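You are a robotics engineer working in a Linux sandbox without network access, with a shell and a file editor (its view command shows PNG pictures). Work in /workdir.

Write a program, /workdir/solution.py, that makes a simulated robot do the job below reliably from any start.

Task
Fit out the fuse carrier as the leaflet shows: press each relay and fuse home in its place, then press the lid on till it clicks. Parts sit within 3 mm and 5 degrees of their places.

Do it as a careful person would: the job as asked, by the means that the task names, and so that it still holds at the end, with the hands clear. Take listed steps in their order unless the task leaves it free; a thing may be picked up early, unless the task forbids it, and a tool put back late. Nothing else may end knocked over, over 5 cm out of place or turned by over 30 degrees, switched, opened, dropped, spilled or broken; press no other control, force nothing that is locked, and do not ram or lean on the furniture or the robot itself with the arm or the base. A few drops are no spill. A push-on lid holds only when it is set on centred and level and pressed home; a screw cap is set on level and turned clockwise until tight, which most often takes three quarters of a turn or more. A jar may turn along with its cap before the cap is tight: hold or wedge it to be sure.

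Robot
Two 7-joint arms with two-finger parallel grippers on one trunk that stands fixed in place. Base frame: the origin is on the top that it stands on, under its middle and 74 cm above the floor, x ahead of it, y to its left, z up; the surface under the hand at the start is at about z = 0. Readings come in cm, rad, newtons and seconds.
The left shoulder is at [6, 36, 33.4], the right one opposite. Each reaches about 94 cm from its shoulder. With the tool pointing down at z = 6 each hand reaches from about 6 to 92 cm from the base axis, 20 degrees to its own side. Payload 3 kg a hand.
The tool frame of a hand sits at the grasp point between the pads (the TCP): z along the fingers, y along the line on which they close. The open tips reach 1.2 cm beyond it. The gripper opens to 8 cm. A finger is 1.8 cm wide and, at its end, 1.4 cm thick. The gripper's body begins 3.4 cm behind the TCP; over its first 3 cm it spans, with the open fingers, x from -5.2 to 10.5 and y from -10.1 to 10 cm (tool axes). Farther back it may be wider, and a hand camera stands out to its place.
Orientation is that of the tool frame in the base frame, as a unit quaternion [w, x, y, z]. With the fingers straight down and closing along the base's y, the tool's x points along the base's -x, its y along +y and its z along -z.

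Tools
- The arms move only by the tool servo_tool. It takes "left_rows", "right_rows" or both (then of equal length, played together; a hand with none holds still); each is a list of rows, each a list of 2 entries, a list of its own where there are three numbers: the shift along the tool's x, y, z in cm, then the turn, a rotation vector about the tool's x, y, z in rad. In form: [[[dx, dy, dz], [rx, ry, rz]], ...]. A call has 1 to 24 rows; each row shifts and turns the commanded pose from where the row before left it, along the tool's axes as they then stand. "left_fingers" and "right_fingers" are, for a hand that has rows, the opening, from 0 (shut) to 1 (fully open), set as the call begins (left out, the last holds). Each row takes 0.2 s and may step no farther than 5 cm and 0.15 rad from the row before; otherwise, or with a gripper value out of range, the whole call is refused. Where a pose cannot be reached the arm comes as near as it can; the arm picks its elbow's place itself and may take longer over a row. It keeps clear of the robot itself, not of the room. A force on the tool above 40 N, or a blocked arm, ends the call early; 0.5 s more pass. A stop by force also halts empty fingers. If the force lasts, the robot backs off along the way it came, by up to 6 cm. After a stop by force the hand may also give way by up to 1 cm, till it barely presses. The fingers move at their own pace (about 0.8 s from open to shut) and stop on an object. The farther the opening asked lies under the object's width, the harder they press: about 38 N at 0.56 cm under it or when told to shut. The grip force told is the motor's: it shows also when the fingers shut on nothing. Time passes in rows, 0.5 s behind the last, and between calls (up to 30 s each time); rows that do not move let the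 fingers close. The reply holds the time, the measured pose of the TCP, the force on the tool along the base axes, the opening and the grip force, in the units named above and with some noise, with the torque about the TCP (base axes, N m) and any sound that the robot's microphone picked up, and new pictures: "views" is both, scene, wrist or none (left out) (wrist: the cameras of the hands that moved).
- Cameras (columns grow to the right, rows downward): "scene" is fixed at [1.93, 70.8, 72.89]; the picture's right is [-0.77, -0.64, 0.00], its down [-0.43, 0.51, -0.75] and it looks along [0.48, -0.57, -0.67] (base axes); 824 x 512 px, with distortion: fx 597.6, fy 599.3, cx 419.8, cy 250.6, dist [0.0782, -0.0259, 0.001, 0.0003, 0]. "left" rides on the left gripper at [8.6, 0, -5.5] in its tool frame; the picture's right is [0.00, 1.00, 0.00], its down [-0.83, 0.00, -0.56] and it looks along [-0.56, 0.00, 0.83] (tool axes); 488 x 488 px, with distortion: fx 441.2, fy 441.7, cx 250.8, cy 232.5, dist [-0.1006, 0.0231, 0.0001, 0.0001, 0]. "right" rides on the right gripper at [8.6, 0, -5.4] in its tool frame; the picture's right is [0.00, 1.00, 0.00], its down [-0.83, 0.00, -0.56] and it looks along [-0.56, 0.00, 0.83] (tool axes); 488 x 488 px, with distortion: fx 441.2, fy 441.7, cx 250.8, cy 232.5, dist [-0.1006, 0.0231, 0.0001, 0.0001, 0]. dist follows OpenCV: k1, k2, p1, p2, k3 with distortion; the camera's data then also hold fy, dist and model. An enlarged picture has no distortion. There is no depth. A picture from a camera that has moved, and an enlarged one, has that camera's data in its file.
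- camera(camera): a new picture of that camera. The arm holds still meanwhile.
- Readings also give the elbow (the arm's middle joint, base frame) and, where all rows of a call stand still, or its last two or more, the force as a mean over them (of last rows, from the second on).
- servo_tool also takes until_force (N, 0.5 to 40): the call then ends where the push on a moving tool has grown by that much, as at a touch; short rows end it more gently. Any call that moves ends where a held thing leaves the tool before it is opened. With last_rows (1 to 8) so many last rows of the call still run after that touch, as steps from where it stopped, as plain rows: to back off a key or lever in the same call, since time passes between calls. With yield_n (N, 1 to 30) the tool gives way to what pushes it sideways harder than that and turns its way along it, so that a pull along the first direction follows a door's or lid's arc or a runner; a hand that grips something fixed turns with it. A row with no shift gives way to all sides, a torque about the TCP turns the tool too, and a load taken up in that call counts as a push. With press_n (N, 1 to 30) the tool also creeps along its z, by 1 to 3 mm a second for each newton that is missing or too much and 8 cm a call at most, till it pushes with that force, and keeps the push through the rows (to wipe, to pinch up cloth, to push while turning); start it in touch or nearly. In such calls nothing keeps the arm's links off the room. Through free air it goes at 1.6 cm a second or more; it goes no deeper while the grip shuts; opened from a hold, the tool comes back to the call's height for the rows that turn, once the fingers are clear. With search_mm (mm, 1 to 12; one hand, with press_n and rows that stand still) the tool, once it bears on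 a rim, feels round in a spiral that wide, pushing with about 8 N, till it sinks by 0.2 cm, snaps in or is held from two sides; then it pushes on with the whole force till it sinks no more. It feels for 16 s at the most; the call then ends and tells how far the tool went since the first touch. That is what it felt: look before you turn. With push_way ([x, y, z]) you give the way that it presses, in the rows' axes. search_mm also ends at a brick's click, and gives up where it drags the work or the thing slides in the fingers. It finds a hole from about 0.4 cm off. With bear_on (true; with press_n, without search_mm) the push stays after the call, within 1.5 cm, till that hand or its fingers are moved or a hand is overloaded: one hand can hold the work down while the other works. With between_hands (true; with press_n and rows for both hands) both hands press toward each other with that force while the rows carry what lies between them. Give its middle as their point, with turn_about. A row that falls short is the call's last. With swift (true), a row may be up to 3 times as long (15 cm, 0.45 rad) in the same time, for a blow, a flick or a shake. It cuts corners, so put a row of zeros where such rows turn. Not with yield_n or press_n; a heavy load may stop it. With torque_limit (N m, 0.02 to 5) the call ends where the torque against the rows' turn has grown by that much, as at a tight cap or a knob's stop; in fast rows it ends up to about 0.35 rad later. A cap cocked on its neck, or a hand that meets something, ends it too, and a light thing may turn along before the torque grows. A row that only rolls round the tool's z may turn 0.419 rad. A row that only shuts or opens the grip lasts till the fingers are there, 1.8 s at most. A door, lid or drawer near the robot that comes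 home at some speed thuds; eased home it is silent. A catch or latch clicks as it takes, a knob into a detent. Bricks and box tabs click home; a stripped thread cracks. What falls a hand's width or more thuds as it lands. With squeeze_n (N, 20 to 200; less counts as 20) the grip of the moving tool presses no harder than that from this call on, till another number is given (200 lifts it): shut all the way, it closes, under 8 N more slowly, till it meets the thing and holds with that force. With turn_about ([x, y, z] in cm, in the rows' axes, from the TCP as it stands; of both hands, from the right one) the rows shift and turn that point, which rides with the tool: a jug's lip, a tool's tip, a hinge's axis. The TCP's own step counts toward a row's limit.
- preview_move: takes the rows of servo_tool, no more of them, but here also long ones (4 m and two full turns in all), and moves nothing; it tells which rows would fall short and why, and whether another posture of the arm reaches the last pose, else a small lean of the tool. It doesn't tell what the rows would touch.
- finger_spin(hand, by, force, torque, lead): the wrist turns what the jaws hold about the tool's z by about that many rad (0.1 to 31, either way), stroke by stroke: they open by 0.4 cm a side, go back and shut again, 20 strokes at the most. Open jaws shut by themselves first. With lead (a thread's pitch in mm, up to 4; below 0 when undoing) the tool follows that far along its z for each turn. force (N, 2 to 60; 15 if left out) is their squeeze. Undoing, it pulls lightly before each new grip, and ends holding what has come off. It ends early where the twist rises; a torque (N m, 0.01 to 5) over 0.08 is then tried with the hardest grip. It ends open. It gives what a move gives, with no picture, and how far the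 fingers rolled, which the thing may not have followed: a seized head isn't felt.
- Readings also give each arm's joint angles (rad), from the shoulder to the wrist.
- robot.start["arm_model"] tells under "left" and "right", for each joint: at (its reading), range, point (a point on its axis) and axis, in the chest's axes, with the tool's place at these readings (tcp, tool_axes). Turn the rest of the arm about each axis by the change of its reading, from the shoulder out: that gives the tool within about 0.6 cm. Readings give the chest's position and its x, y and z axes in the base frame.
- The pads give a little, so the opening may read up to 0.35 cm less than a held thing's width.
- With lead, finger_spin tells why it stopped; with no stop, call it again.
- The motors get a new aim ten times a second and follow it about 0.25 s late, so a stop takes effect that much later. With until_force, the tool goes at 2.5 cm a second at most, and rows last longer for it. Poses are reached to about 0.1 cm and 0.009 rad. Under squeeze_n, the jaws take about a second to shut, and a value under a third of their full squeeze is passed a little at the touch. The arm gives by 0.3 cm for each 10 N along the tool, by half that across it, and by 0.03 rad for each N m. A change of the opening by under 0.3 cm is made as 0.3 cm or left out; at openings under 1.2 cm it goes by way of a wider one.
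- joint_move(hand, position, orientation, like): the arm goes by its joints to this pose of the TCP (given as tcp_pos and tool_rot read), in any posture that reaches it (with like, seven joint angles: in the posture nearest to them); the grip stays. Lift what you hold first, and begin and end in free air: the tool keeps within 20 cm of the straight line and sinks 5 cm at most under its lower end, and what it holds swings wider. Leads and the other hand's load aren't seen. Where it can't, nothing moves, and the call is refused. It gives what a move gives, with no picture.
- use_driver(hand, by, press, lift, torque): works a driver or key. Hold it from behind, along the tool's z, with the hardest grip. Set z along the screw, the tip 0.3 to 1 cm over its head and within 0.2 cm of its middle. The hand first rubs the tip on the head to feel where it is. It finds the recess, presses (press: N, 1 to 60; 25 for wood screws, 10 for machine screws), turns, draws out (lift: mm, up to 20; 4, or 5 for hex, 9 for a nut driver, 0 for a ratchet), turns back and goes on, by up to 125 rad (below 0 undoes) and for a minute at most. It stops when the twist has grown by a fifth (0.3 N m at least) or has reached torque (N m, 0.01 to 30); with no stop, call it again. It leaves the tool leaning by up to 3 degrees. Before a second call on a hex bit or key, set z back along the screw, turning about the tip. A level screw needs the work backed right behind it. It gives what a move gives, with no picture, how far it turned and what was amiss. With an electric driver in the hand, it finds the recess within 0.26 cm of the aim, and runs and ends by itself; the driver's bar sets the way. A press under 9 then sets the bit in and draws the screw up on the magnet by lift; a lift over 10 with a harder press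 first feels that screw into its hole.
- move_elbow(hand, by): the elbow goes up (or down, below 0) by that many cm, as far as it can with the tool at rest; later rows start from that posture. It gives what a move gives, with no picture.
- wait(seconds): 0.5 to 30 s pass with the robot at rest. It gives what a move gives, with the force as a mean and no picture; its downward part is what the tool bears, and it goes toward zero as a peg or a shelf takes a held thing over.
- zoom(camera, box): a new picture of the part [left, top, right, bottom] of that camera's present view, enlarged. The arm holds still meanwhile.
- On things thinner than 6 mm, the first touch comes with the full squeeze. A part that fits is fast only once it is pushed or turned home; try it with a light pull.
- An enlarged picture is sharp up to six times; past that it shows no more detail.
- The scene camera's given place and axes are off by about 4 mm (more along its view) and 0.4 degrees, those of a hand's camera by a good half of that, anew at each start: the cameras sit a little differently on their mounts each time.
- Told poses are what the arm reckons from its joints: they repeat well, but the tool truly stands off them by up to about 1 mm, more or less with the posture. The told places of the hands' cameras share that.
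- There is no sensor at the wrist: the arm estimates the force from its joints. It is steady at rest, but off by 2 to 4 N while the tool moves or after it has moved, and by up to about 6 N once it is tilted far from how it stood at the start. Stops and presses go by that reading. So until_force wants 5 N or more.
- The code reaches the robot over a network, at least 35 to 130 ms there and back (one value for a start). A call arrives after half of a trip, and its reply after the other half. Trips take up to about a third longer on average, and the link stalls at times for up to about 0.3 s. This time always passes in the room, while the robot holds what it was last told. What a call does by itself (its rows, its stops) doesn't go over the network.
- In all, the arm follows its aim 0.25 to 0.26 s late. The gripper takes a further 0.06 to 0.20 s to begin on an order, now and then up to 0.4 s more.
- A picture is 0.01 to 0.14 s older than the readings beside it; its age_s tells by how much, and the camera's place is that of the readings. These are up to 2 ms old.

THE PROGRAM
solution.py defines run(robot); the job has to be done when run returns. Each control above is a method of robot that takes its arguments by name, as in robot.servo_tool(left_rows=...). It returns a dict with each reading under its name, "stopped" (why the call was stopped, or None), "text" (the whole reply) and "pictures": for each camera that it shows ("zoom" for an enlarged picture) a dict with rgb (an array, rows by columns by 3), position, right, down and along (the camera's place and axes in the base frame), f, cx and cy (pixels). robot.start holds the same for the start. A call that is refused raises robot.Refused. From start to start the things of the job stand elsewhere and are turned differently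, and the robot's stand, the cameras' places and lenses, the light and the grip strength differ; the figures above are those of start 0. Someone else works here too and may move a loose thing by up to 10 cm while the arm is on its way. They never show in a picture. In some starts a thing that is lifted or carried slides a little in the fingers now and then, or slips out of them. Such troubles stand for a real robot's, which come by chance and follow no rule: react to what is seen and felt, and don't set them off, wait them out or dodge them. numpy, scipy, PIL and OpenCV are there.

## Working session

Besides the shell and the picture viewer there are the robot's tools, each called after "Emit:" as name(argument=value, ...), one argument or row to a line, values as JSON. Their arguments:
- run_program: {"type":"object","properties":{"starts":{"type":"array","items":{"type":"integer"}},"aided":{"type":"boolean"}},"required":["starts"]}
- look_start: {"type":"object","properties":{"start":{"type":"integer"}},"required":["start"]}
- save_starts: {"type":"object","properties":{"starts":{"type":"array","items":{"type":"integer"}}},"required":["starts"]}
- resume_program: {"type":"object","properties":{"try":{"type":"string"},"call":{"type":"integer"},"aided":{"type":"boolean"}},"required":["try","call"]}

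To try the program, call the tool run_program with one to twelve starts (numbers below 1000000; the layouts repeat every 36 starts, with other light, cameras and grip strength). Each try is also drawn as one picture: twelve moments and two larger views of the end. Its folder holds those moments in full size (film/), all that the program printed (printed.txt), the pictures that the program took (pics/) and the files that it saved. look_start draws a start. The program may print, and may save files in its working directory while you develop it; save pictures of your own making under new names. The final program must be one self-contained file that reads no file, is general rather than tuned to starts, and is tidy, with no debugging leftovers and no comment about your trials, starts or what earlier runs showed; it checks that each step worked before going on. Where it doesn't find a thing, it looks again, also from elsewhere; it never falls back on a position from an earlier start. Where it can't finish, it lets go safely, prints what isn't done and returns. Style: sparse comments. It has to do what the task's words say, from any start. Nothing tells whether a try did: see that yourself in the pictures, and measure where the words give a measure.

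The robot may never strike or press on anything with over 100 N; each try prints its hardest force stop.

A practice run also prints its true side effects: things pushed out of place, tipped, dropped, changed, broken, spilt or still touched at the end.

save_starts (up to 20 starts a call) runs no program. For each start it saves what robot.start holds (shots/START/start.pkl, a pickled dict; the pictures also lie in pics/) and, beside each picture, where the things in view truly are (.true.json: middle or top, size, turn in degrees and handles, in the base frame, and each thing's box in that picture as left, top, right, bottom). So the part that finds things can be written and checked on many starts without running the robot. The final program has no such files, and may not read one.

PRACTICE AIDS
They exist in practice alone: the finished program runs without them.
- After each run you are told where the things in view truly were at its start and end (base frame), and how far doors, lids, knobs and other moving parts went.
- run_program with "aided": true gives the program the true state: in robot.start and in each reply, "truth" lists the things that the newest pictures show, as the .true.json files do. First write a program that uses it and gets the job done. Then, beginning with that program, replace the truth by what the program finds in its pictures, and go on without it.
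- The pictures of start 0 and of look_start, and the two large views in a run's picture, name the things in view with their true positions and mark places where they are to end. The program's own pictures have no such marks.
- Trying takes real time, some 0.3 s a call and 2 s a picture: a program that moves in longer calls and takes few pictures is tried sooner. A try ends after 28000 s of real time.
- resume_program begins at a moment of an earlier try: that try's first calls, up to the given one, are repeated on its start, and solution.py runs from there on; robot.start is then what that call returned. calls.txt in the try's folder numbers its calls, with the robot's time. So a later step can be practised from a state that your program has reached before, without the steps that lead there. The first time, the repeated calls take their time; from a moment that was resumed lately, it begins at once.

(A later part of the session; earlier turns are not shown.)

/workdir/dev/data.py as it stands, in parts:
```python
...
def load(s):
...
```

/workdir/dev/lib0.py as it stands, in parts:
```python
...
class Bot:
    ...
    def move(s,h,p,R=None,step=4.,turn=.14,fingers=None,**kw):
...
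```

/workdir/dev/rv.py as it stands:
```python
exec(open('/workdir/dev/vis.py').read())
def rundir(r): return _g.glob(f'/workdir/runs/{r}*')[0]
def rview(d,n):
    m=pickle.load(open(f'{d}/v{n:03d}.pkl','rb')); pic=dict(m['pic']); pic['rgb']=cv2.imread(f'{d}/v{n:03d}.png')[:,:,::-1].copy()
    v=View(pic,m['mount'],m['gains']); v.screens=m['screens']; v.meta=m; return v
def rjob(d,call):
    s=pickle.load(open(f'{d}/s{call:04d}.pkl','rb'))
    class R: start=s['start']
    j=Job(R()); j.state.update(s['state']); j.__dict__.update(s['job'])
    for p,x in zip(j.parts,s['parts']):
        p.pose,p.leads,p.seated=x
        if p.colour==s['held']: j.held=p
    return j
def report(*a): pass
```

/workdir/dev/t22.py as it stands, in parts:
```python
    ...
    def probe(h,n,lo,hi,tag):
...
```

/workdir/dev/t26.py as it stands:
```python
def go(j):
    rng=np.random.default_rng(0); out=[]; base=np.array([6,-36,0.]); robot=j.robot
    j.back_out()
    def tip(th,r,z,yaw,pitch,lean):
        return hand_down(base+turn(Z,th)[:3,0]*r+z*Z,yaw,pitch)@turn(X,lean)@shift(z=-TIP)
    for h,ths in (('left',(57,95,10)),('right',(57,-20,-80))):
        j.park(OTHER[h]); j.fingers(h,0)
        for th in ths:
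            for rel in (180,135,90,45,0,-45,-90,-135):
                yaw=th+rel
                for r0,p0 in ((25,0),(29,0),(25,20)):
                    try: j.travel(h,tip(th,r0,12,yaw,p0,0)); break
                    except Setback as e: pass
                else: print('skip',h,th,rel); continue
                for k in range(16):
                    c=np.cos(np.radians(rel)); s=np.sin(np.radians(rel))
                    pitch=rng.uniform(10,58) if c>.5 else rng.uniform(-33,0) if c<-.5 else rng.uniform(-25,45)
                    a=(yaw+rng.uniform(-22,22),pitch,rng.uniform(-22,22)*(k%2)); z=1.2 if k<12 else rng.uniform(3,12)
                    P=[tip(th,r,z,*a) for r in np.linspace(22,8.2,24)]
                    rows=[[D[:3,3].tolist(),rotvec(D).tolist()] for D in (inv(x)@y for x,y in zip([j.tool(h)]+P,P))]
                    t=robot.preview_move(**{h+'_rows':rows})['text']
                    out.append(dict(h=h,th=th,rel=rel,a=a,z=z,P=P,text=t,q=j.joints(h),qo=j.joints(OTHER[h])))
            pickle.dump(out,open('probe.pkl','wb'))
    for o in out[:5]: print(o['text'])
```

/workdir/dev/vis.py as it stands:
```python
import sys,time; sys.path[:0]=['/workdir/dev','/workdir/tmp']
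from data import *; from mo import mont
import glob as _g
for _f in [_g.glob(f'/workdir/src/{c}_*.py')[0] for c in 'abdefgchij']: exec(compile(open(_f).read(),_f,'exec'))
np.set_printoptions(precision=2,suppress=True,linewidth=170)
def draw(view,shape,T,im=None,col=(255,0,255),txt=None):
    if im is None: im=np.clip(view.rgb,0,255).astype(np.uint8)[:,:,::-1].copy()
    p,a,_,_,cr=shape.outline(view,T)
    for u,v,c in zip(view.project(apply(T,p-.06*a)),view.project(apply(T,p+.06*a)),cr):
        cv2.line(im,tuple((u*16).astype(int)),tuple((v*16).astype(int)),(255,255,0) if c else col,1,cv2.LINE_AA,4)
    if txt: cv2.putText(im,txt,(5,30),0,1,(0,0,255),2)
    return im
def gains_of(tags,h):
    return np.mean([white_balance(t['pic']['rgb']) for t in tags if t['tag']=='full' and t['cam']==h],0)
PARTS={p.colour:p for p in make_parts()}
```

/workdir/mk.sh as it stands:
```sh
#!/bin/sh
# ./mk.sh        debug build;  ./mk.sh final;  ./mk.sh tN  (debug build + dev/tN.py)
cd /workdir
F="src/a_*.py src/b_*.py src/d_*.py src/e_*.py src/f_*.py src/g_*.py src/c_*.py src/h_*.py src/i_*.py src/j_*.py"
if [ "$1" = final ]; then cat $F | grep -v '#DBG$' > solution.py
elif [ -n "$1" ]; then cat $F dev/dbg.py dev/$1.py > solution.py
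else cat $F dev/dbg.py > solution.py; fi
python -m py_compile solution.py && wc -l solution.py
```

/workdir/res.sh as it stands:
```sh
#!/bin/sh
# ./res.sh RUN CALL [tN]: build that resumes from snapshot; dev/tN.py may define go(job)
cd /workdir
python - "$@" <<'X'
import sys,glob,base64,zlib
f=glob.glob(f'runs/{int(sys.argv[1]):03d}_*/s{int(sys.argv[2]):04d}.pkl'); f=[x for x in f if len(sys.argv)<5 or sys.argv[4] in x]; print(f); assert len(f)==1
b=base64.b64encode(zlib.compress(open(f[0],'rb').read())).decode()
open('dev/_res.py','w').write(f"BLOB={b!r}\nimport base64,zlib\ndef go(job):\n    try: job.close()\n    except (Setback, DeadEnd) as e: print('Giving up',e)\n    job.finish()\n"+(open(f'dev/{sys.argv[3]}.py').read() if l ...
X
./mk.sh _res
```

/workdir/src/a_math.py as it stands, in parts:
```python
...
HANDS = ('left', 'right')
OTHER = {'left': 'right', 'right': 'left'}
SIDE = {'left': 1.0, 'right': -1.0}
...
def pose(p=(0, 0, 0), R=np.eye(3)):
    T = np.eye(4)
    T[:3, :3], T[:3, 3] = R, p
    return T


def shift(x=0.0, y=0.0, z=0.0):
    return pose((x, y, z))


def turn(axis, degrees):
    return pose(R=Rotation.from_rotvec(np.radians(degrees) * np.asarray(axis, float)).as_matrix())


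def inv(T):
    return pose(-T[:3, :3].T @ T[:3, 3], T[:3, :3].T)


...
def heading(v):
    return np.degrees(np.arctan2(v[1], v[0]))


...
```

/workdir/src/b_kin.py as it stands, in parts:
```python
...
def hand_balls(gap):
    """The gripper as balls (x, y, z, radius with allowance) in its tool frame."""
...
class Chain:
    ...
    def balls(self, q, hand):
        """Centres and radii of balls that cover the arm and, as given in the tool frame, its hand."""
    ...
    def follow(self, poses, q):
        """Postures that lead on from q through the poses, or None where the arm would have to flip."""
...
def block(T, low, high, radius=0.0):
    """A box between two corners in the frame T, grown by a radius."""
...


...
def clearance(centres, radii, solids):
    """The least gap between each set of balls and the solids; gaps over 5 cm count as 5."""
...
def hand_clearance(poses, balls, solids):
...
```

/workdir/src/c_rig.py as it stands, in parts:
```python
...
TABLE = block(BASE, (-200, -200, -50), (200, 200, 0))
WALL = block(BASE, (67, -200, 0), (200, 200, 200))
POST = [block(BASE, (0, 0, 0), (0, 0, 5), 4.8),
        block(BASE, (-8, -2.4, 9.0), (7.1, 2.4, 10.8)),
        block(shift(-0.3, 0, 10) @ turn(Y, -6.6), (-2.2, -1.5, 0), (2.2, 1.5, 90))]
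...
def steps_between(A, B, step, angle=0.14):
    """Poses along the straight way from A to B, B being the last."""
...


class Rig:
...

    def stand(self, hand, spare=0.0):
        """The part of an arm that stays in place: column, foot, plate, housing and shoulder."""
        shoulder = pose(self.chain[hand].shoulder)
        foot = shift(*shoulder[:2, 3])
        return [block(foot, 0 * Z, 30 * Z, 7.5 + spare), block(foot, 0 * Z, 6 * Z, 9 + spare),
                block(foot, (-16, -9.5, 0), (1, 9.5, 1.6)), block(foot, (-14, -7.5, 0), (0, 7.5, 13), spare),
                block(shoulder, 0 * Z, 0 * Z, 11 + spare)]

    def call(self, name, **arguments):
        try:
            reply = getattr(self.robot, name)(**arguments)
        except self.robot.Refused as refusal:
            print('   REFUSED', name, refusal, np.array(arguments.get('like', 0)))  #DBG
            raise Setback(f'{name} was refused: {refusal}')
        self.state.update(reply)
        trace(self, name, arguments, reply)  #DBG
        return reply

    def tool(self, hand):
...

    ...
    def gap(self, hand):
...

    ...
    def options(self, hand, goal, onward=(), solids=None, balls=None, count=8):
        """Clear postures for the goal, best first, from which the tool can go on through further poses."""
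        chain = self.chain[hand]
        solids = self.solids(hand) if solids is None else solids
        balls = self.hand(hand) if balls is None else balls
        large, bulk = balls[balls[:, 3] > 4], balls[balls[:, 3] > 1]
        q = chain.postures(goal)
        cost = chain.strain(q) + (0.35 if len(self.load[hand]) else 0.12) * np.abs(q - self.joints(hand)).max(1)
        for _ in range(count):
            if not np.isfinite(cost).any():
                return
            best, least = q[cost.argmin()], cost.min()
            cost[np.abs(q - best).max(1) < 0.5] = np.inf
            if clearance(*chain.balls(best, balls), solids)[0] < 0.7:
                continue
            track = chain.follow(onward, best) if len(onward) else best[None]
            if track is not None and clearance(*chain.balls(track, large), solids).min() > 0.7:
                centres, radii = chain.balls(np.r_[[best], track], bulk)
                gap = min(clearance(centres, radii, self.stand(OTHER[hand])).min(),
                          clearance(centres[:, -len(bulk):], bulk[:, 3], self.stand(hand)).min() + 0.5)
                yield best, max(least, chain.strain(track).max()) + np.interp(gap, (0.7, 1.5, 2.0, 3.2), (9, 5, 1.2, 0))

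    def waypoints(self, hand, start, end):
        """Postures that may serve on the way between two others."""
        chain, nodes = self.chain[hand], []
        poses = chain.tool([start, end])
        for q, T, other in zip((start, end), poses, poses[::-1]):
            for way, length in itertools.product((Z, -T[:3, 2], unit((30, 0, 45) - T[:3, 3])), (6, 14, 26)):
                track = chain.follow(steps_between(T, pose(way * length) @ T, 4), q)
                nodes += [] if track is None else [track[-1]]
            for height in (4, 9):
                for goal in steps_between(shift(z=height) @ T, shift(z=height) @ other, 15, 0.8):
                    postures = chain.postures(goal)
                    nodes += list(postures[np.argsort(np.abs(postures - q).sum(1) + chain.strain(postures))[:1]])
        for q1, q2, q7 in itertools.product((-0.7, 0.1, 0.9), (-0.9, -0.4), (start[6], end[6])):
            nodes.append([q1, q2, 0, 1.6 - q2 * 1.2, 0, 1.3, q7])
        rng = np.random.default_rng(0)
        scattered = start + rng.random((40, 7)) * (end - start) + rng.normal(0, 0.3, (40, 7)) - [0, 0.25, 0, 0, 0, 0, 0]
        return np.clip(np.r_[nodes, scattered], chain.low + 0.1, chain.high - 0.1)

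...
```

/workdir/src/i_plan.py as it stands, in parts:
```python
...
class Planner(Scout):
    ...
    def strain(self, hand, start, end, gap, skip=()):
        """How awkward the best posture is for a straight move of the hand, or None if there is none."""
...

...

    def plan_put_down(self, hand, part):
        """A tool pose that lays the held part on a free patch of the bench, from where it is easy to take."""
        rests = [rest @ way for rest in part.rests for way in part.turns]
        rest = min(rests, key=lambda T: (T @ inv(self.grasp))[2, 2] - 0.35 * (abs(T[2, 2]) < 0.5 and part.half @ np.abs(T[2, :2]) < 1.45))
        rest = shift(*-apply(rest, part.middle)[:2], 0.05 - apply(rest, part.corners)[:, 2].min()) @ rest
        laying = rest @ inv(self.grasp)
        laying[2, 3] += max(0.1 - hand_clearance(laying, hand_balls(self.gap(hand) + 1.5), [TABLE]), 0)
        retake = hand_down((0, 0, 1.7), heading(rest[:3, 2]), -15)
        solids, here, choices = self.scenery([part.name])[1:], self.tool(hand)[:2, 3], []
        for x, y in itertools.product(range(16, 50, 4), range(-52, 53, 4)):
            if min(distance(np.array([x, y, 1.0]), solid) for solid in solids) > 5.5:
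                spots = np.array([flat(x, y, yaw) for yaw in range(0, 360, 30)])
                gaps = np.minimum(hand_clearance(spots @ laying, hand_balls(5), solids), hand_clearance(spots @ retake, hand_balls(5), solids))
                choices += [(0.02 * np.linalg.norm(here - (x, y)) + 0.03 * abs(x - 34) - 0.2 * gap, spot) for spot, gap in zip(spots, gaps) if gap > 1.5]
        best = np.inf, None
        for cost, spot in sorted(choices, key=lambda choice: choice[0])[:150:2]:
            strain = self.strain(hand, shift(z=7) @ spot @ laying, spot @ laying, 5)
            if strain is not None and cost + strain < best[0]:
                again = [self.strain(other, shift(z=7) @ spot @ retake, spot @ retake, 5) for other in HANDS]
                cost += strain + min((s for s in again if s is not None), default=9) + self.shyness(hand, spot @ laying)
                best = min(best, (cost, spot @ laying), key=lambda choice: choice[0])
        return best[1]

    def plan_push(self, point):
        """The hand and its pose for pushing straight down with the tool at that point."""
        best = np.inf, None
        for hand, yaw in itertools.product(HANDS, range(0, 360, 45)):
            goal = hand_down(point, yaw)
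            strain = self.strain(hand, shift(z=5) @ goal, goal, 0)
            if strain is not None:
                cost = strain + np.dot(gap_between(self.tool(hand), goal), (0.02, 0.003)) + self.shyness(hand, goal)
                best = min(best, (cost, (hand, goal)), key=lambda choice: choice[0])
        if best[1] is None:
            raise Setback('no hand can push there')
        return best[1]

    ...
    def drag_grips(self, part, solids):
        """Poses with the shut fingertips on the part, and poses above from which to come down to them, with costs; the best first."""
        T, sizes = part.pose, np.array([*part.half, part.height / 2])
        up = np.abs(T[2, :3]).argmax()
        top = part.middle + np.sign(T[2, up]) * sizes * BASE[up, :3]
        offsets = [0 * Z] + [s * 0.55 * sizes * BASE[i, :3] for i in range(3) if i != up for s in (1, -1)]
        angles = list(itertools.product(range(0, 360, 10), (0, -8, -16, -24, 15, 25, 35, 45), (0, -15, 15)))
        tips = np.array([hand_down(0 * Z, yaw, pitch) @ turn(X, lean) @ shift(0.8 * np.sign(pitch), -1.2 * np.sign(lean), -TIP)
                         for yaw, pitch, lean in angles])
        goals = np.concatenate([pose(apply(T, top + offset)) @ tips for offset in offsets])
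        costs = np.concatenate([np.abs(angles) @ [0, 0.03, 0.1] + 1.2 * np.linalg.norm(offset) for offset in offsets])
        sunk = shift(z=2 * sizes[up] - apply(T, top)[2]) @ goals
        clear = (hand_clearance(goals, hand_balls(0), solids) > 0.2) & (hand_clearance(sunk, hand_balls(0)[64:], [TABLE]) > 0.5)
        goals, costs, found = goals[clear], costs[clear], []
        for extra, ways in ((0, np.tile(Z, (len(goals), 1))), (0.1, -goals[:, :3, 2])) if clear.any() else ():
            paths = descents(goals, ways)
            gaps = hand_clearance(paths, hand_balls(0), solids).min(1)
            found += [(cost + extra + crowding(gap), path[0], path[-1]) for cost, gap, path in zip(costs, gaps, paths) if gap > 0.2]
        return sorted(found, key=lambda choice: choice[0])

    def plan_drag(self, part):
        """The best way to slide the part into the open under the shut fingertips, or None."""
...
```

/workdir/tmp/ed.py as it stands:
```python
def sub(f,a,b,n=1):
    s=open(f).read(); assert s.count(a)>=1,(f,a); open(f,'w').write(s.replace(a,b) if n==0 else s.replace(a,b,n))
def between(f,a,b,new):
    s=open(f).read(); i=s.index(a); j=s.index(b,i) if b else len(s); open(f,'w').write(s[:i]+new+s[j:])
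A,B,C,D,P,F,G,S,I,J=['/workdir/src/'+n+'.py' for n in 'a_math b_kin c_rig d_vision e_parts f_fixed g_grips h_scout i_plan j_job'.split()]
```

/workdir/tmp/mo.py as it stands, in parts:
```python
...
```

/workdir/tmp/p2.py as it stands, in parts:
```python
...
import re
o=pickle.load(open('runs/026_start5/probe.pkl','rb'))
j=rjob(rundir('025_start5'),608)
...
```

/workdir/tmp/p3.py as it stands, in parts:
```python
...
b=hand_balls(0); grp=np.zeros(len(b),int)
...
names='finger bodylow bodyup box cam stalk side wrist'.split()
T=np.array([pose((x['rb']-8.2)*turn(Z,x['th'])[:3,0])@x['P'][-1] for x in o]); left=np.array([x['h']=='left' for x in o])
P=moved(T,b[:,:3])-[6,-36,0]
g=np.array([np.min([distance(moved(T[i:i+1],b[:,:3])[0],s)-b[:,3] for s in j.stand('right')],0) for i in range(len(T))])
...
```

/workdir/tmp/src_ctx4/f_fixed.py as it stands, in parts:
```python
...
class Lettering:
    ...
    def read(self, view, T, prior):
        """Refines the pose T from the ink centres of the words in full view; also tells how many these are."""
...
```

View /workdir/tmp/m.png

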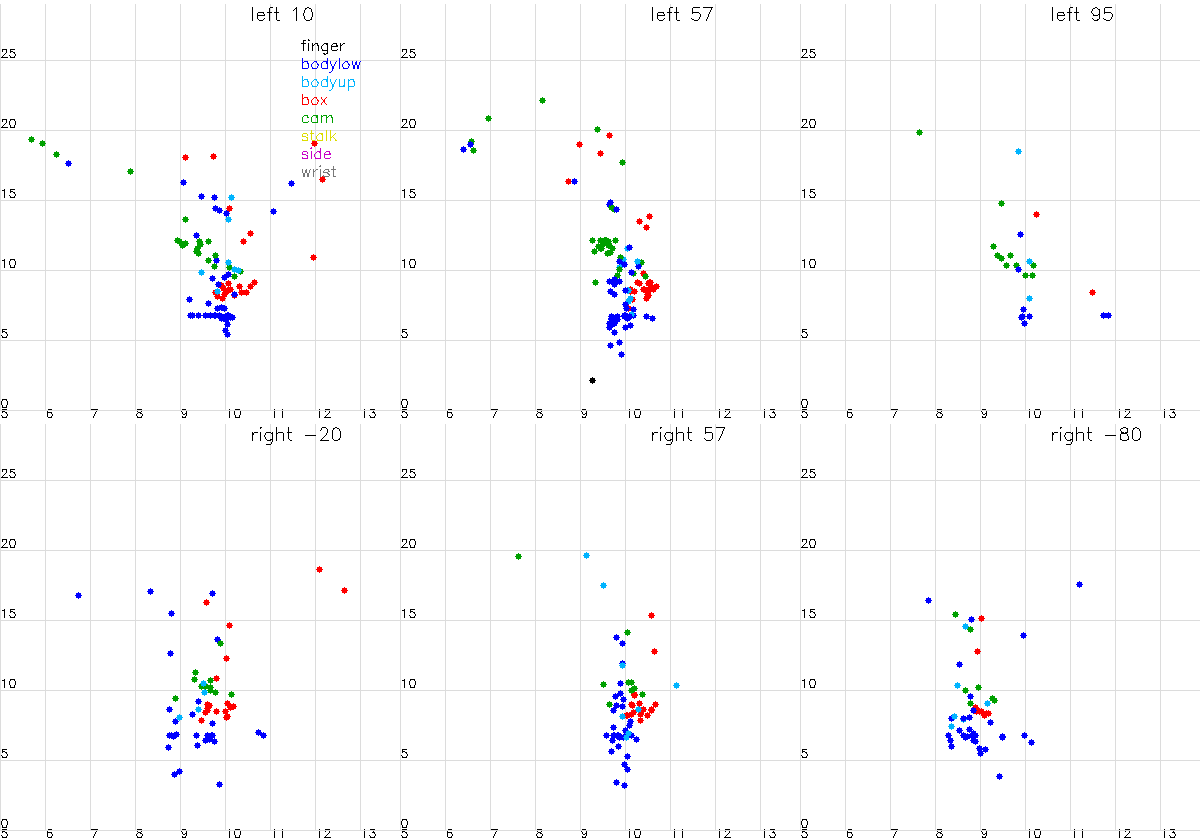

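```bash
cd /workdir; python - <<'X'
s=open('tmp/p3.py').read(); s=s[:s.index('COL=')]
s+='''
keep=np.array([x['why']=="robot's body" for x in o]); P=P[keep]; oo=[x for x,k in zip(o,keep) if k]
def seg(P,a,c):
    d=c-a; t=np.clip((P-a)@d/(d@d),0,1); return np.linalg.norm(P-a-t[...,None]*d,axis=-1)
def res(p,full=False):
    ex=np.r_[p[7],0,p[8:11],0,0,0][grp]
    d=seg(P,p[:3],p[3:6])-p[6]-b[:,3]-ex
    return d if full else d.min(1)
f=least_squares(lambda p:np.r_[res(p),0.3*p[7:11],0.02*p[2]],[0,0,0,0,0,10,9.5,0,0,0,0],loss='cauchy',f_scale=.2)
r=res(f.x); print(f.x,np.percentile(r,(2,10,25,50,75,90,98)))
def res2(p,full=False):
    ex=np.r_[p[7],0,p[8:11],0,0,0][grp]
    d=np.minimum(seg(P,p[:3],p[3:6])-p[6],seg(P,p[11:14],p[14:17])-p[17])-b[:,3]-ex
    return d if full else d.min(1)
rng=np.random.default_rng(0); best=None
for k in range(6):
    p0=np.r_[f.x,rng.normal(0,1.5,6)+[0,0,3,0,0,11],9]
    f2=least_squares(lambda p:np.r_[res2(p),0.3*p[7:11],0.02*(p-p0)],p0,loss='cauchy',f_scale=.2,max_nfev=60)
    print(round(f2.cost,2),f2.x,np.percentile(res2(f2.x),(2,10,25,50,75,90,98)))
for x,e,d in zip(oo,r,res(f.x,True)):
    if abs(e)>.7: print(x['h'],x['th'],np.round([x['a'][0]-x['th'],*x['a'][1:]]),round(x['z'],1),round(x['rb'],1),round(e,1),names[grp[d.argmin()]])
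'''
open('tmp/p4.py','w').write(s)
X
python tmp/p4.py
```

```text
Counter({('left', "robot's body"): 224, ('right', "robot's body"): 196, ('left', 'he other arm'): 23})
left [0.28 1.02 1.35 1.73 2.15 2.45 7.16]
right [-0.31  0.39  0.95  1.4   1.9   2.39  3.71]
[ 0.49  0.67  0.    0.49  0.61 13.18  9.2   0.38  0.11  0.41 -0.19] [-0.49 -0.23 -0.13  0.01  0.16  0.39  1.6 ]
5.93 [ 0.51  0.68 -0.    0.54  0.6  13.28  9.17  0.38  0.1   0.41 -0.24 -6.   -0.2   4.25 -0.18  1.26 10.    8.7 ] [-0.45 -0.23 -0.12  0.01  0.15  0.38  1.07]
5.83 [ 0.5   0.65  0.    0.53  0.61 13.25  9.17  0.39  0.14  0.42 -0.2   0.49  0.84  7.41 -6.27  0.35  7.31  9.01] [-0.48 -0.24 -0.12  0.01  0.15  0.34  0.95]
5.78 [ 0.51  0.65  0.    0.55  0.61 13.27  9.16  0.38  0.14  0.42 -0.23 -8.53  0.01  5.84 -1.03  0.95  8.5   9.01] [-0.47 -0.23 -0.12  0.01  0.14  0.35  0.98]
5.86 [ 0.51  0.63 -0.    0.53  0.61 13.23  9.16  0.42  0.16  0.43 -0.18  0.6   0.85  5.75 -6.72  0.31  7.85  9.01] [-0.49 -0.24 -0.13  0.01  0.14  0.35  0.95]
5.75 [ 0.52  0.66  0.    0.55  0.61 13.27  9.16  0.38  0.14  0.42 -0.22 -6.97 -0.43  2.23 -4.63  0.77  6.73  9.06] [-0.51 -0.23 -0.12  0.01  0.14  0.35  1.05]
5.72 [ 0.58  0.62 -0.    0.44  0.62 13.41  9.16  0.38  0.13  0.41 -0.23 -5.37  0.5   6.57  0.69  0.68  9.85  9.12] [-0.51 -0.25 -0.12  0.01  0.14  0.33  0.87]
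left 57 [197. -20.  -0.] 8.6 12.0 -1.1 box
left 57 [ 37.  58. -14.] 1.2 10.2 -1.1 finger
left 95 [-150.   -8.    0.] 1.2 16.0 1.3 box
left 95 [-137.  -16.   -0.] 1.2 17.2 2.5 bodylow
left 95 [-137.   -6.    0.] 1.2 18.0 2.3 bodylow
left 95 [-140.  -23.   -0.] 1.2 22.0 7.9 bodylow
left 95 [-139.  -23.    0.] 7.1 20.7 6.5 bodylow
left 10 [138. -24.   0.] 1.2 13.6 0.7 box
right 57 [ 81. -19.   0.] 1.2 22.0 1.1 bodyup
right -20 [165.  -5.   0.] 11.6 17.2 3.3 box
right -20 [155.  -8.  15.] 10.4 18.1 3.4 box
right -20 [ 69. -17.  -7.] 1.2 21.0 1.3 bodylow
right -20 [108. -10.  -0.] 1.2 20.6 1.6 bodylow
right -20 [ 88. -11. -11.] 9.5 15.9 -1.9 bodylow
right -20 [-33.  16. -12.] 1.2 18.6 0.8 cam
right -80 [134. -22.   3.] 1.2 15.2 1.7 bodylow
right -80 [137. -14.   0.] 1.2 15.0 1.6 bodylow
right -80 [125. -19.   1.] 1.2 16.2 1.1 bodylow
right -80 [112.   7.  -0.] 8.7 20.3 1.4 bodylow
right -80 [44. 10. -0.] 1.2 15.9 1.0 cam
right -80 [-59.  25.   0.] 1.2 16.4 1.1 bodylow
right -80 [-59.  23. -18.] 1.2 18.3 1.0 bodylow
right -80 [-78.  15.   0.] 12.0 21.2 3.3 bodylow
```

```bash
cd /workdir; cat > tmp/p5.py <<'X'
exec(open('/workdir/dev/rv.py').read())
j=rjob(rundir('025_start5'),608)
o=[x for x in pickle.load(open('runs/022_start0/probe.pkl','rb')) if x['tag']=='own']
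b=hand_balls(4.4); b[104:108,3]+=.4
for off in (0.65,-0.65):
    cap=[block(shift(6.5,36+off),0*Z,13.2*Z,9.2)]
    g=np.array([hand_clearance(x['T'],b,cap) for x in o]); ok=np.array(['no clear' not in x['text'] for x in o])
    print(off,'ok',np.sort(g[ok])[:10],'refused',np.sort(g[~ok]))
o=[x for x in pickle.load(open('tmp/probe2.pkl','rb')) if 1<x['n']<25 and x['why']!='he shoulder)']
b=hand_balls(0); b[104:108,3]+=.4
cap=[block(shift(6.5,-36+.65),0*Z,13.2*Z,9.2)]
for x in o:
    T=pose((x['rb']-8.2)*turn(Z,x['th'])[:3,0])@x['P'][-1]
    g=hand_clearance(T,b,cap)
    if g>.6:
        ch=j.chain[x['h']]; tr=ch.follow(steps_between(ch.tool(x['q'])[0],x['P'][0],3)+x['P'][1:x['n']-1]+[T],x['q'])
        if tr is None: print('none'); continue
        c,r=ch.balls(tr[-1],b); n=len(b); st=j.stand('right')
        print(x['h'],x['th'],x['why'],round(float(g),1),'hand:post',hand_clearance(T,b,POST).round(1),'col',hand_clearance(T,b,st[:1]).round(1),'sh',hand_clearance(T,b,st[-1:]).round(1),'| arm: post',clearance(c[:,3:-n],r[3:-n],POST).round(1),'cap',clearance(c[:,3:-n],r[3:-n],cap).round(1),'col',clearance(c[:,3:-n],r[3:-n],st[:1]).round(1),'sh',clearance(c[:,3:-n],r[3:-n],st[-1:]).round(1))
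X
python tmp/p5.py
```

```text
0.65 ok [-1.99 -0.98 -0.74 -0.31  0.04  0.21  0.48  0.65  0.69  0.71] refused [-3.92 -3.71 -3.71 -3.26 -3.18 -3.06 -2.87 -2.24 -2.24 -2.11 -1.99 -1.93 -1.9  -1.9  -1.84 -1.71 -1.71 -1.54 -1.52 -1.35 -1.3  -1.29 -1.26 -1.19 -1.13 -0.99 -0.96 -0.74
 -0.63 -0.47 -0.23 -0.2  -0.18  0.21  0.28  0.38  0.44  0.75  1.04  2.21  4.01  5.  ]
-0.65 ok [-1.22 -0.68 -0.53  0.12  0.17  0.21  0.31  0.32  0.47  0.58] refused [-3.53 -3.43 -3.29 -3.01 -2.86 -2.82 -2.74 -2.73 -2.69 -2.66 -2.52 -2.47 -2.34 -2.32 -2.29 -2.29 -2.18 -1.97 -1.94 -1.87 -1.84 -1.64 -1.57 -1.51 -1.44 -1.37 -1.31 -1.09
 -1.05 -0.94 -0.79 -0.62 -0.59 -0.49 -0.47 -0.36 -0.09  0.08  0.86  0.95  2.74  5.  ]
left 95 robot's body 1.3 hand:post 5.0 col 3.6 sh 4.3 | arm: post [-4.2] cap [5.] col [5.] sh [5.]
left 95 robot's body 2.5 hand:post 5.0 col 4.3 sh 5.0 | arm: post [-6.4] cap [5.] col [5.] sh [5.]
left 95 robot's body 2.3 hand:post 4.9 col 4.2 sh 5.0 | arm: post [-4.9] cap [5.] col [5.] sh [5.]
left 95 robot's body 5.0 hand:post 0.1 col 5.0 sh 5.0 | arm: post [-4.6] cap [5.] col [5.] sh [5.]
left 95 robot's body 5.0 hand:post 1.8 col 5.0 sh 5.0 | arm: post [-2.8] cap [5.] col [5.] sh [5.]
left 10 he other arm 2.4 hand:post 5.0 col 4.3 sh 3.3 | arm: post [5.] cap [5.] col [0.5] sh [-3.1]
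left 10 he other arm 1.9 hand:post 5.0 col 4.1 sh 4.7 | arm: post [5.] cap [3.2] col [-1.9] sh [-4.2]
left 10 robot's body 0.7 hand:post 5.0 col 2.6 sh 3.0 | arm: post [5.] cap [1.1] col [0.2] sh [0.1]
left 10 robot's body 0.7 hand:post 5.0 col 2.5 sh 5.0 | arm: post [5.] cap [2.] col [-1.3] sh [-2.6]
left 10 he other arm 3.1 hand:post 5.0 col 4.1 sh 5.0 | arm: post [5.] cap [5.] col [1.8] sh [-2.7]
left 10 he other arm 1.4 hand:post 5.0 col 3.6 sh 5.0 | arm: post [5.] cap [5.] col [1.2] sh [-2.4]
left 10 he other arm 1.8 hand:post 5.0 col 3.7 sh 2.5 | arm: post [5.] cap [5.] col [1.] sh [-2.7]
left 10 he other arm 0.6 hand:post 5.0 col 1.8 sh 1.7 | arm: post [5.] cap [5.] col [1.7] sh [-1.8]
none
right -20 robot's body 3.3 hand:post 5.0 col 4.2 sh 3.0 | arm: post [5.] cap [5.] col [5.] sh [5.]
right -20 robot's body 3.4 hand:post 5.0 col 4.8 sh 3.3 | arm: post [5.] cap [5.] col [5.] sh [5.]
right -20 robot's body 1.3 hand:post 5.0 col 3.2 sh 5.0 | arm: post [5.] cap [5.] col [5.] sh [5.]
right -20 robot's body 1.6 hand:post 5.0 col 3.4 sh 5.0 | arm: post [5.] cap [5.] col [5.] sh [5.]
right -20 robot's body 0.7 hand:post 5.0 col 2.2 sh 2.4 | arm: post [5.] cap [5.] col [5.] sh [4.2]
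right -80 robot's body 1.7 hand:post 5.0 col 2.6 sh 5.0 | arm: post [5.] cap [5.] col [5.] sh [5.]
right -80 robot's body 1.6 hand:post 5.0 col 2.5 sh 5.0 | arm: post [5.] cap [5.] col [5.] sh [5.]
right -80 robot's body 1.1 hand:post 5.0 col 2.0 sh 5.0 | arm: post [5.] cap [5.] col [5.] sh [5.]
right -80 robot's body 1.4 hand:post 5.0 col 2.5 sh 3.2 | arm: post [5.] cap [5.] col [5.] sh [5.]
right -80 robot's body 0.9 hand:post 5.0 col 1.8 sh 4.5 | arm: post [5.] cap [5.] col [5.] sh [5.]
right -80 robot's body 1.1 hand:post 5.0 col 2.0 sh 5.0 | arm: post [5.] cap [5.] col [5.] sh [5.]
right -80 robot's body 1.0 hand:post 5.0 col 1.9 sh 5.0 | arm: post [5.] cap [5.] col [5.] sh [5.]
none
```

```bash
cd /workdir; sed -e 's/\[6,-36,0.\]/[6,36,0.]/' -e "s/(('left',(57,95,10)),('right',(57,-20,-80)))/(('right',(-60,-10)),('left',(-60,20,70)))/" -e 's/for k in range(16)/for k in range(8)/' -e 's/k<12/k<7/' -e 's/(180,135,90,45,0,-45,-90,-135)/(180,130,50,0,-50,-130)/' dev/t26.py > dev/t27.py; sed -i 's/^    for o in out\[:5\].*/    print("\\n"*60)/' dev/t27.py; ./res.sh 25 608 t27 start5
```

```text
['runs/025_start5/s0608.pkl']
2176 solution.py
```

Emit:
resume_program(
  try="025_start5",
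  call=608,
  aided=true,
)

```text
start 5: the program ran to its end; ended at 1026 s after 321 calls; force stops 0; side effects: none; picture: runs/027_start5/film.png
truly, at the start (base frame, cm): green fan relay middle [27.8, 3.2, 1.9], turned 150.0 degrees; yellow fuel relay middle [41.6, 8.8, 1.4], turned -132.0 degrees; grey horn relay middle [33.7, 13.7, 1.4], turned -32.0 degrees; red maxi fuse middle [12.2, -14.9, 0.4], turned 173.0 degrees; blue maxi fuse middle [28.6, -21.3, 0.4], turned 40.0 degrees; orange maxi fuse middle [12.9, -25.5, 0.4], turned -114.0 degrees; fuse carrier lid middle [42.8, -33.7, 3.1], turned 163.0 degrees; leaflet middle [57.0, 1.9, 13.3], turned -85.0 degrees
truly, at the end (base frame, cm): green fan relay middle [32.4, -2.4, 5.2], turned -90.0 degrees; yellow fuel relay middle [32.4, -7.0, 5.2], turned -90.0 degrees; grey horn relay middle [32.4, -11.6, 5.2], turned -90.0 degrees; red maxi fuse middle [27.2, -2.4, 4.9], turned 90.0 degrees; blue maxi fuse middle [27.2, -7.1, 4.9], turned 90.0 degrees; orange maxi fuse middle [12.9, -25.5, 0.4], turned -114.0 degrees; fuse carrier lid middle [42.8, -33.7, 3.1], turned 163.0 degrees
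.2] F [-0.3, -1.3, 0.4] g 0.0  
  [883] jo r  [16.36, 12.16, 8.98] F [-1.6, 0.6, 1.8] g 0.0  
  [884] jo r  [18.59, 14.36, 13.2] F [-0.5, 0.4, 1.9] g 0.0  
  [888] jo r  [18.58, 14.36, 13.17] F [-1.0, -0.3, 1.4] g 0.0  
  [891] jo r  [30.69, 31.64, 13.24] F [-0.7, -0.7, 1.1] g 0.0  
  [894] jo r  [30.66, 31.65, 13.22] F [-0.9, -0.3, 1.4] g 0.0  
  [899] jo r  [30.66, 31.68, 13.23] F [-2.0, -0.8, 1.2] g 0.0  
  [902] jo r  [30.61, 31.69, 13.23] F [-0.4, -0.3, 3.1] g 0.0  
  [912] jo r  [30.62, 31.64, 13.18] F [-1.5, 0.5, 1.5] g 0.0  
  [915] jo r  [32.82, 22.66, 19.64] F [-1.1, 1.2, 1.7] g 0.0  
  [916] jo r  [30.58, 31.63, 13.11] F [1.1, 0.0, 1.6] g 0.0  
  [921] jo r  [34.07, -29.1, 13.47] F [-1.8, 0.5, 1.9] g 0.0  
  [924] jo r  [32.78, -69.77, 34.32] F [0.0, -0.3, 0.4] g 0.0  
  [925] se l {'f': 0.0} [32.81, 69.76, 34.3] F [1.6, -0.2, -0.4] g 0.0  
  [927] jo l  [52.52, 20.67, 27.54] F [1.5, -0.8, 0.4] g 0.0  
  [929] jo l  [22.94, -10.14, 18.24] F [-0.5, -0.8, 0.4] g 0.0  
  [932] jo l  [18.56, 14.41, 13.17] F [2.1, 0.4, -0.4] g 0.0  
  [935] jo l  [18.51, 14.35, 13.26] F [0.6, 0.6, 0.2] g 0.0  
  [939] jo l  [18.56, 14.34, 13.22] F [0.4, 0.7, 0.7] g 0.0  
  [942] jo l  [18.51, 14.4, 13.16] F [2.4, 0.4, -0.4] g 0.0  
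  [945] jo l  [18.54, 14.36, 13.21] F [0.9, 0.1, 0.0] g 0.0  
  [950] jo l  [31.46, -12.07, 29.61] F [1.7, 0.6, -0.1] g 0.0  
  [955] jo l  [18.53, 14.35, 13.22] F [0.8, 0.6, 0.0] g 0.0  
  [962] jo l  [29.51, 44.53, 13.26] F [0.1, 1.9, -0.3] g 0.0  
  [965] jo l  [29.51, 44.55, 13.25] F [1.0, -0.1, -0.7] g 0.0  
  [969] jo l  [29.55, 44.51, 13.25] F [1.1, 0.0, -0.7] g 0.0  
  [974] jo l  [57.88, 53.6, 29.73] F [0.7, 1.6, -1.1] g 0.0  
  [979] jo l  [29.54, 44.55, 13.27] F [0.7, 1.5, 0.2] g 0.0  
  [982] jo l  [29.5, 44.53, 13.26] F [0.3, -0.5, 0.3] g 0.0  
  [987] jo l  [57.82, 52.21, 29.49] F [0.9, 1.7, -2.1] g 0.0  
  [991] jo l  [29.53, 44.54, 13.23] F [0.6, 0.2, 0.7] g 0.0  
  [995] jo l  [14.59, 59.47, 13.24] F [0.4, 0.1, -0.2] g 0.0  
  [998] jo l  [14.62, 59.51, 13.25] F [1.5, -0.5, 0.2] g 0.0  
  [1002] jo l  [14.62, 59.52, 13.26] F [0.4, 0.8, -0.4] g 0.0  
  [1007] jo l  [24.84, 87.32, 29.67] F [1.7, 1.8, -0.9] g 0.0  
  [1012] jo l  [14.62, 59.47, 13.23] F [0.4, 0.6, -0.7] g 0.0  
  [1015] jo l  [14.65, 59.47, 13.23] F [1.6, 0.3, 0.3] g 0.0  
  [1020] jo l  [27.08, 85.96, 29.43] F [0.0, 2.7, -1.6] g 0.0  
  [1025] jo l  [14.52, 59.47, 13.22] F [0.7, 0.4, -0.2] g 0.0
```

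```bash
cd /workdir; ./mk.sh; sed -e 's#026_start5#027_start5#; s#probe2#probe3#' tmp/p2.py | head -12 > tmp/p6.py; python tmp/p6.py; sed -e 's#probe2#probe3#; s#\[6,-36,0\]#[6,36,0]#; s#stand(.right.)#stand("left")#' tmp/p4.py | sed '/^def res2/,/^    print(round(f2/d' > tmp/p7.py; python tmp/p7.py
```

```text
2143 solution.py
Counter({('right', "robot's body"): 83, ('left', "robot's body"): 74, ('right', 'he other arm'): 5})
left [-0.14  0.47  0.78  1.29  1.82  1.98  7.3 ]
right [0.24 0.82 1.22 1.7  1.98 2.18 5.69]
[ 0.2  -0.6  -0.    0.64 -0.49 10.45  9.16  0.57  0.16  0.44 -0.09] [-0.42 -0.32 -0.12  0.02  0.15  0.31  2.11]
right -60 [-69.  50.  -0.] 1.2 21.9 4.9 bodylow
right -60 [-116.  -32.   -4.] 10.5 17.4 0.8 bodylow
right -10 [-66.  51.   9.] 10.4 13.7 1.1 bodylow
left -60 [-129.   -9.   -2.] 1.2 19.6 2.2 bodylow
left -60 [-129.  -11.    0.] 1.2 17.8 0.8 bodylow
left -60 [-131.  -17.  -11.] 4.4 17.7 0.9 bodylow
left 20 [197.  -4. -20.] 1.2 22.1 6.3 box
left 70 [-114.   -8.   -0.] 1.2 21.4 3.4 bodylow
```

```bash
cd /workdir; cat > tmp/e1.py <<'X'
exec(open('/workdir/tmp/ed.py').read())
between(C,'    def stand(self','    def call(self','''    def stand(self, hand, spare=0.0):
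        """The part of an arm that stays in place: foot, column, plate, housing and shoulder."""
        shoulder = pose(self.chain[hand].shoulder)
        foot = shift(*shoulder[:2, 3])
        return [block(foot @ shift(0.5, -0.6 * SIDE[hand]), 0 * Z, 13.2 * Z, 9.2),
                block(foot, 22 * Z, 30 * Z, 7.5 + spare), block(foot, (-16, -9.5, 0), (1, 9.5, 1.6)),
                block(foot, (-14, -7.5, 0), (-2, 7.5, 13), spare), block(shoulder, 0 * Z, 0 * Z, 11 + spare)]

''')
between(C,'                gap = min(clearance(centres, radii, self.stand(OTHER','    def waypoints','''                gap = min(clearance(centres, radii, self.stand(OTHER[hand], 2.0)).min(),
                          clearance(centres[:, -len(bulk):], bulk[:, 3], self.stand(hand, 1.5)).min())
                squeeze = np.interp(gap, (-1.3, -0.5, 0.3, 0.7, 1.2), (9, 5, 2, 0.5, 0))
                yield best, max(least, chain.strain(track).max()) + squeeze

''')
sub(I,"(0, -8, -16, -24, 15, 25, 35, 45), (0, -15, 15)))","(0, -8, -16, -22, -26, -30, 15, 25, 35, 43, 50), (0, -12, 12, -22, 22)))")
X
python tmp/e1.py; ./mk.sh; cat dev/vis.py | head -30; cat > tmp/q1.py <<'X'
exec(open('/workdir/dev/rv.py').read())
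def show(j,p):
    j.failures=[]; j.fixtures=[TABLE, WALL] + POST + [solid for hand in HANDS for solid in j.stand(hand)]
    for k in range(3):
        t=time.process_time(); d=j.plan_drag(p)
        if not d: print(None); break
        print(d.hand,round(float(d.cost),1),d.move[:2],d.goal[:3,2],d.goal[:3,3],'gap',[hand_clearance(d.goal,hand_balls(0),j.stand(h)[:1]).round(2) for h in HANDS],hand_clearance(d.goal,hand_balls(0)[64:],[TABLE]).round(2),round(time.process_time()-t,1))
        j.failures.append((d.hand,d.goal))
j=rjob(rundir('025_start5'),624); print(j.parts[5].leads); show(j,j.parts[5])
j=rjob(rundir('025_start9'),451); print(j.parts[5].leads); show(j,j.parts[5])
X
python tmp/q1.py; ls runs/025_start2/s04*
```

```text
2144 solution.py
import sys,time; sys.path[:0]=['/workdir/dev','/workdir/tmp']
from data import *; from mo import mont
import glob as _g
for _f in [_g.glob(f'/workdir/src/{c}_*.py')[0] for c in 'abdefgchij']: exec(compile(open(_f).read(),_f,'exec'))
np.set_printoptions(precision=2,suppress=True,linewidth=170)
def draw(view,shape,T,im=None,col=(255,0,255),txt=None):
    if im is None: im=np.clip(view.rgb,0,255).astype(np.uint8)[:,:,::-1].copy()
    p,a,_,_,cr=shape.outline(view,T)
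    for u,v,c in zip(view.project(apply(T,p-.06*a)),view.project(apply(T,p+.06*a)),cr):
        cv2.line(im,tuple((u*16).astype(int)),tuple((v*16).astype(int)),(255,255,0) if c else col,1,cv2.LINE_AA,4)
    if txt: cv2.putText(im,txt,(5,30),0,1,(0,0,255),2)
    return im
def gains_of(tags,h):
    return np.mean([white_balance(t['pic']['rgb']) for t in tags if t['tag']=='full' and t['cam']==h],0)
PARTS={p.colour:p for p in make_parts()}
[array([ 12.33, -25.21,   0.44])]
left 4.7 [ 0.  11.5] [-0.38 -0.32 -0.87] [ 12.59 -24.53   2.33] gap [np.float64(5.0), np.float64(0.7)] 0.56 1.0
left 5.5 [2.59 9.66] [-0.25 -0.43 -0.87] [ 12.61 -24.55   2.33] gap [np.float64(5.0), np.float64(0.84)] 0.56 1.6
left 6.8 [ 0.  11.5] [-0.29 -0.45 -0.85] [ 11.75 -24.29   2.53] gap [np.float64(5.0), np.float64(0.88)] 0.58 3.0
[array([ 16.82, -41.28,   0.46])]
right 6.6 [ 5.   -8.66] [-0.71  0.37 -0.6 ] [ 18.26 -40.91   2.53] gap [np.float64(5.0), np.float64(1.09)] 0.7 1.3
right 7.1 [ 5.   -8.66] [-0.37  0.71 -0.6 ] [ 16.91 -42.26   2.53] gap [np.float64(5.0), np.float64(1.23)] 0.7 1.3
right 8.2 [ 5.   -8.66] [-0.55  0.54 -0.63] [ 17.06 -42.54   2.44] gap [np.float64(5.0), np.float64(0.5)] 1.09 1.5
runs/025_start2/s0411.pkl
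runs/025_start2/s0429.pkl
runs/025_start2/s0446.pkl
runs/025_start2/s0460.pkl
runs/025_start2/s0462.pkl
runs/025_start2/s0464.pkl
runs/025_start2/s0466.pkl
runs/025_start2/s0468.pkl
```

```bash
cd /workdir; grep -n "" runs/025_start2/printed.txt | grep -v '^[0-9]*:  \[' | sed -n '/call 411/,/call 462/p' | sed 's/np.float64//g; s/array//g' | cut -c1-200; cat > tmp/q2.py <<'X'
exec(open('/workdir/dev/rv.py').read())
j=rjob(rundir('025_start2'),462); p=j.held; j.fixtures=[TABLE, WALL] + POST + [solid for hand in HANDS for solid in j.stand(hand)]
print(j.holder,j.tool(j.holder),inv(j.grasp),j.gap(j.holder),len(j.failures))
hand=j.holder; part=p; self=j
rests = [rest @ way for rest in part.rests for way in part.turns]
for r in rests: print((r@inv(j.grasp))[2,:3], r[2,:3])
t=time.process_time(); print(j.plan_put_down(hand,p),time.process_time()-t)
X
python tmp/q2.py
```

```text
328:-- call 411
329:-- call 411
330:== find red 50 A fuse
333:   #97 examine red r0.84 [ 16.16 -14.1    0.44] tilt 90 | err [-0.04  0.    0.04] tilt 87
334:   #98 examine orange r1.01 [ 28.51 -11.67   0.62] tilt 89 | err [-0.09  0.03 -0.28] tilt 87
335:== pick_up red 50 A fuse
336:   plan_pick 0.1s ('right', (15.1), ([ 15.94, -13.98,   1.75]), 31, (3.5))
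337:   plan_drag 5.4s ('left', (1.3), ([-6.06, -3.5 ,  0.  ]), ([-0., -0., -1.]))
338:== drag red 50 A fuse
341:   #99 again red r0.79 [ 16.07 -14.14   0.19] tilt 85 | err [-0.13 -0.04 -0.21] tilt 87
342:   #99 again2 red r0.79 [ 16.07 -14.14   0.2 ] tilt 85 | err [-0.13 -0.04 -0.2 ] tilt 87
348:-- call 429
349:== find red 50 A fuse
351:   #101 examine red r0.96 [ 15.9  -14.3    0.43] tilt 90 | err [-0.   -0.    0.03] tilt 87
352:== pick_up red 50 A fuse
353:   plan_pick 0.1s ('left', (9.6), ([ 16.13, -14.67,   1.39]), 0, (3.9))
354:   plan_drag 11.8s ('left', (1.8), ([-6.06, -3.5 ,  0.  ]), ([ 0., -0., -1.]))
355:== drag red 50 A fuse
358:   #102 again red r1.02 [ 15.83 -14.32   0.26] tilt 87 | err [-0.07 -0.02 -0.14] tilt 87
359:   #102 again2 red r0.98 [ 15.83 -14.27   0.33] tilt 86 | err [-0.07  0.03 -0.07] tilt 87
366:-- call 446
367:== find red 50 A fuse
369:   #104 examine red r0.84 [ 10.   -18.03   0.44] tilt 90 | err [-0.   -0.03  0.04] tilt 87
370:== pick_up red 50 A fuse
371:   plan_pick 0.3s ('left', (5.2), ([  9.62, -17.45,   1.48]), 5, (4.5))
374:   #105 again red r1.11 [  9.9  -17.98   0.34] tilt 87 | err [-0.1   0.02 -0.06] tilt 87
375:   #105 again2 red r1.00 [  9.9  -17.98   0.44] tilt 89 | err [-0.1   0.02  0.04] tilt 87
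376:   plan_pick 0.3s ('left', (4.8), ([  9.54, -17.4 ,   1.46]), 4, (4.5))
381:-- call 460
382:   #106 held red r1.08 [  9.72 -17.7    7.2 ] tilt 87 | err [ 0.02 -0.1  -0.2 ] tilt 87 | slid [ 0.2  -0.   -0.17] [-0.24 -2.01  0.43]
383:== put_down red 50 A fuse
384:   plan_put_down 0.3s 
385:Trying again: found no room to lay the red 50 A fuse down
386:-- call 462
left [[ -0.53   0.85   0.03   9.27]
 [  0.84   0.53  -0.06 -16.97]
 [ -0.07  -0.    -1.     8.45]
 [  0.     0.     0.     1.  ]] [[ 0.12 -0.01  0.99 -1.2 ]
 [-0.01 -1.   -0.01  0.  ]
 [ 0.99 -0.   -0.12  1.37]
 [ 0.    0.    0.    1.  ]] 2.83 3
[-0.12  0.01 -0.99] [-1.  0.  0.]
[ 0.12 -0.01  0.99] [1. 0. 0.]
[-0.01 -1.   -0.01] [0. 1. 0.]
[0.01 1.   0.01] [ 0. -1.  0.]
[ 0.99 -0.   -0.12] [0. 0. 1.]
[ 0.99 -0.   -0.12] [0. 0. 1.]
[-0.99  0.    0.12] [-0.  0. -1.]
[-0.99  0.    0.12] [ 0.  0. -1.]
None 0.24483363000000002
```

```bash
cd /workdir; sed -n '339,347p;356,365p' runs/025_start2/printed.txt | cut -c1-200; cat >> tmp/q2.py <<'X'
import inspect,textwrap
src=open('src/i_plan.py').read(); src=textwrap.dedent(src[src.index('    def plan_put_down'):src.index('    def plan_push')]).replace("    best = np.inf, None","    print(len(choices),laying,retake); globals().update(choices=choices,laying=laying)\n    best = np.inf, None")
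exec(src); plan_put_down(j,hand,p)
for c,s in sorted(choices,key=lambda c:c[0])[:150:10]: print(round(c,2),s[:2,3],round(heading(s[:2,0])),j.strain(hand,shift(z=7)@s@laying,s@laying,5))
X
python tmp/q2.py | tail -24
```

```text
  [514] se l {'f': 0.0} [17.0, -11.44, 19.92] F [1.4, -1.0, -2.1] g 0.0  
  [516] jo l  [15.86, -13.6, 9.12] F [-0.1, -1.3, -0.3] g 0.0  
   #99 again red r0.79 [ 16.07 -14.14   0.19] tilt 85 | err [-0.13 -0.04 -0.21] tilt 87
   #99 again2 red r0.79 [ 16.07 -14.14   0.2 ] tilt 85 | err [-0.13 -0.04 -0.2 ] tilt 87
  [517] se l  [15.73, -13.63, 9.1] F [0.3, -1.1, -0.9] g 0.0  
  [520] se l {'until': 10.0} [15.71, -13.65, 2.59] F [1.1, -1.5, -0.1] g 0.0  
  [521] se l {'press': 7.0} [15.75, -13.7, 2.09] F [0.1, -2.2, 6.3] g 0.0  
  [523] se l {'press': 7.0} [13.78, -14.91, 2.0] F [0.1, -2.3, -1.3] g 0.25 stopped in row 7 (left hand): the force on the tool passed its limit at 40 N (the readings 
  [525] se l  [13.8, -14.94, 9.14] F [1.3, -2.0, -0.5] g 0.0  
  [541] se l {'f': 0.0} [11.05, -14.95, 19.72] F [0.9, -0.2, -2.0] g 0.0  
  [542] jo l  [15.62, -13.79, 9.06] F [-1.2, -1.7, 0.7] g 0.0  
   #102 again red r1.02 [ 15.83 -14.32   0.26] tilt 87 | err [-0.07 -0.02 -0.14] tilt 87
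   #102 again2 red r0.98 [ 15.83 -14.27   0.33] tilt 86 | err [-0.07  0.03 -0.07] tilt 87
  [544] se l  [15.46, -13.71, 9.08] F [-1.2, -0.7, 0.4] g 0.0  
  [547] se l {'until': 10.0} [15.51, -13.78, 2.61] F [1.2, -2.5, -0.4] g 0.0  
  [548] se l {'press': 7.0} [15.53, -13.85, 2.09] F [1.3, -2.6, 6.3] g 0.0  
  [552] se l {'press': 7.0} [9.63, -17.43, 2.1] F [3.1, 1.1, 7.3] g 0.0  
  [553] se l  [9.46, -17.26, 8.66] F [1.6, -1.3, -2.0] g 0.0  
  [554] se l  [9.6, -17.47, 9.12] F [1.3, -0.6, -2.3] g 0.0  
[-0.99  0.    0.12] [ 0.  0. -1.]
None 0.26297211
456 [[ 0.99 -0.   -0.12  0.29]
 [-0.01 -1.   -0.01  0.  ]
 [-0.12  0.01 -0.99  1.7 ]
 [ 0.    0.    0.    1.  ]] [[-0.97  0.    0.26  0.  ]
 [ 0.    1.    0.    0.  ]
 [-0.26  0.   -0.97  1.7 ]
 [ 0.    0.    0.    1.  ]]
-0.23 [ 32. -44.] 120 None
-0.17 [ 32. -48.] -150 None
-0.12 [ 36. -48.] 120 None
-0.1 [ 32. -52.] 30 None
-0.1 [ 32. -52.] -30 None
-0.09 [ 36. -44.] 120 None
-0.06 [ 36. -52.] 180 None
-0.03 [ 28. -52.] 60 None
-0.02 [ 36. -44.] -60 None
0.05 [ 40. -48.] -120 None
0.11 [ 40. -52.] 30 None
0.11 [ 40. -52.] -30 None
0.19 [ 24. -52.] -150 None
0.23 [ 44. -48.] 30 None
0.25 [ 28. -40.] 30 None
```

```bash
cd /workdir; grep -n "stopped in row 7" runs/025_start2/printed.txt | cut -c1-600; grep -i "force stop\|hardest" -r runs/025_start2/*.txt | head -3 | cut -c1-300; ls runs/025_start2 | grep -v '^[vrs][0-9]'; python tmp/mo.py tmp/m.png 4 400 runs/025_start2/v096.png runs/025_start2/r099_again.jpg runs/025_start2/v100.png runs/025_start2/r102_again.jpg
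```

```text
346:  [523] se l {'press': 7.0} [13.78, -14.91, 2.0] F [0.1, -2.3, -1.3] g 0.25 stopped in row 7 (left hand): the force on the tool passed its limit at 40 N (the readings 
calls.txt
film
film.png
pics
printed.txt
solution.py
```

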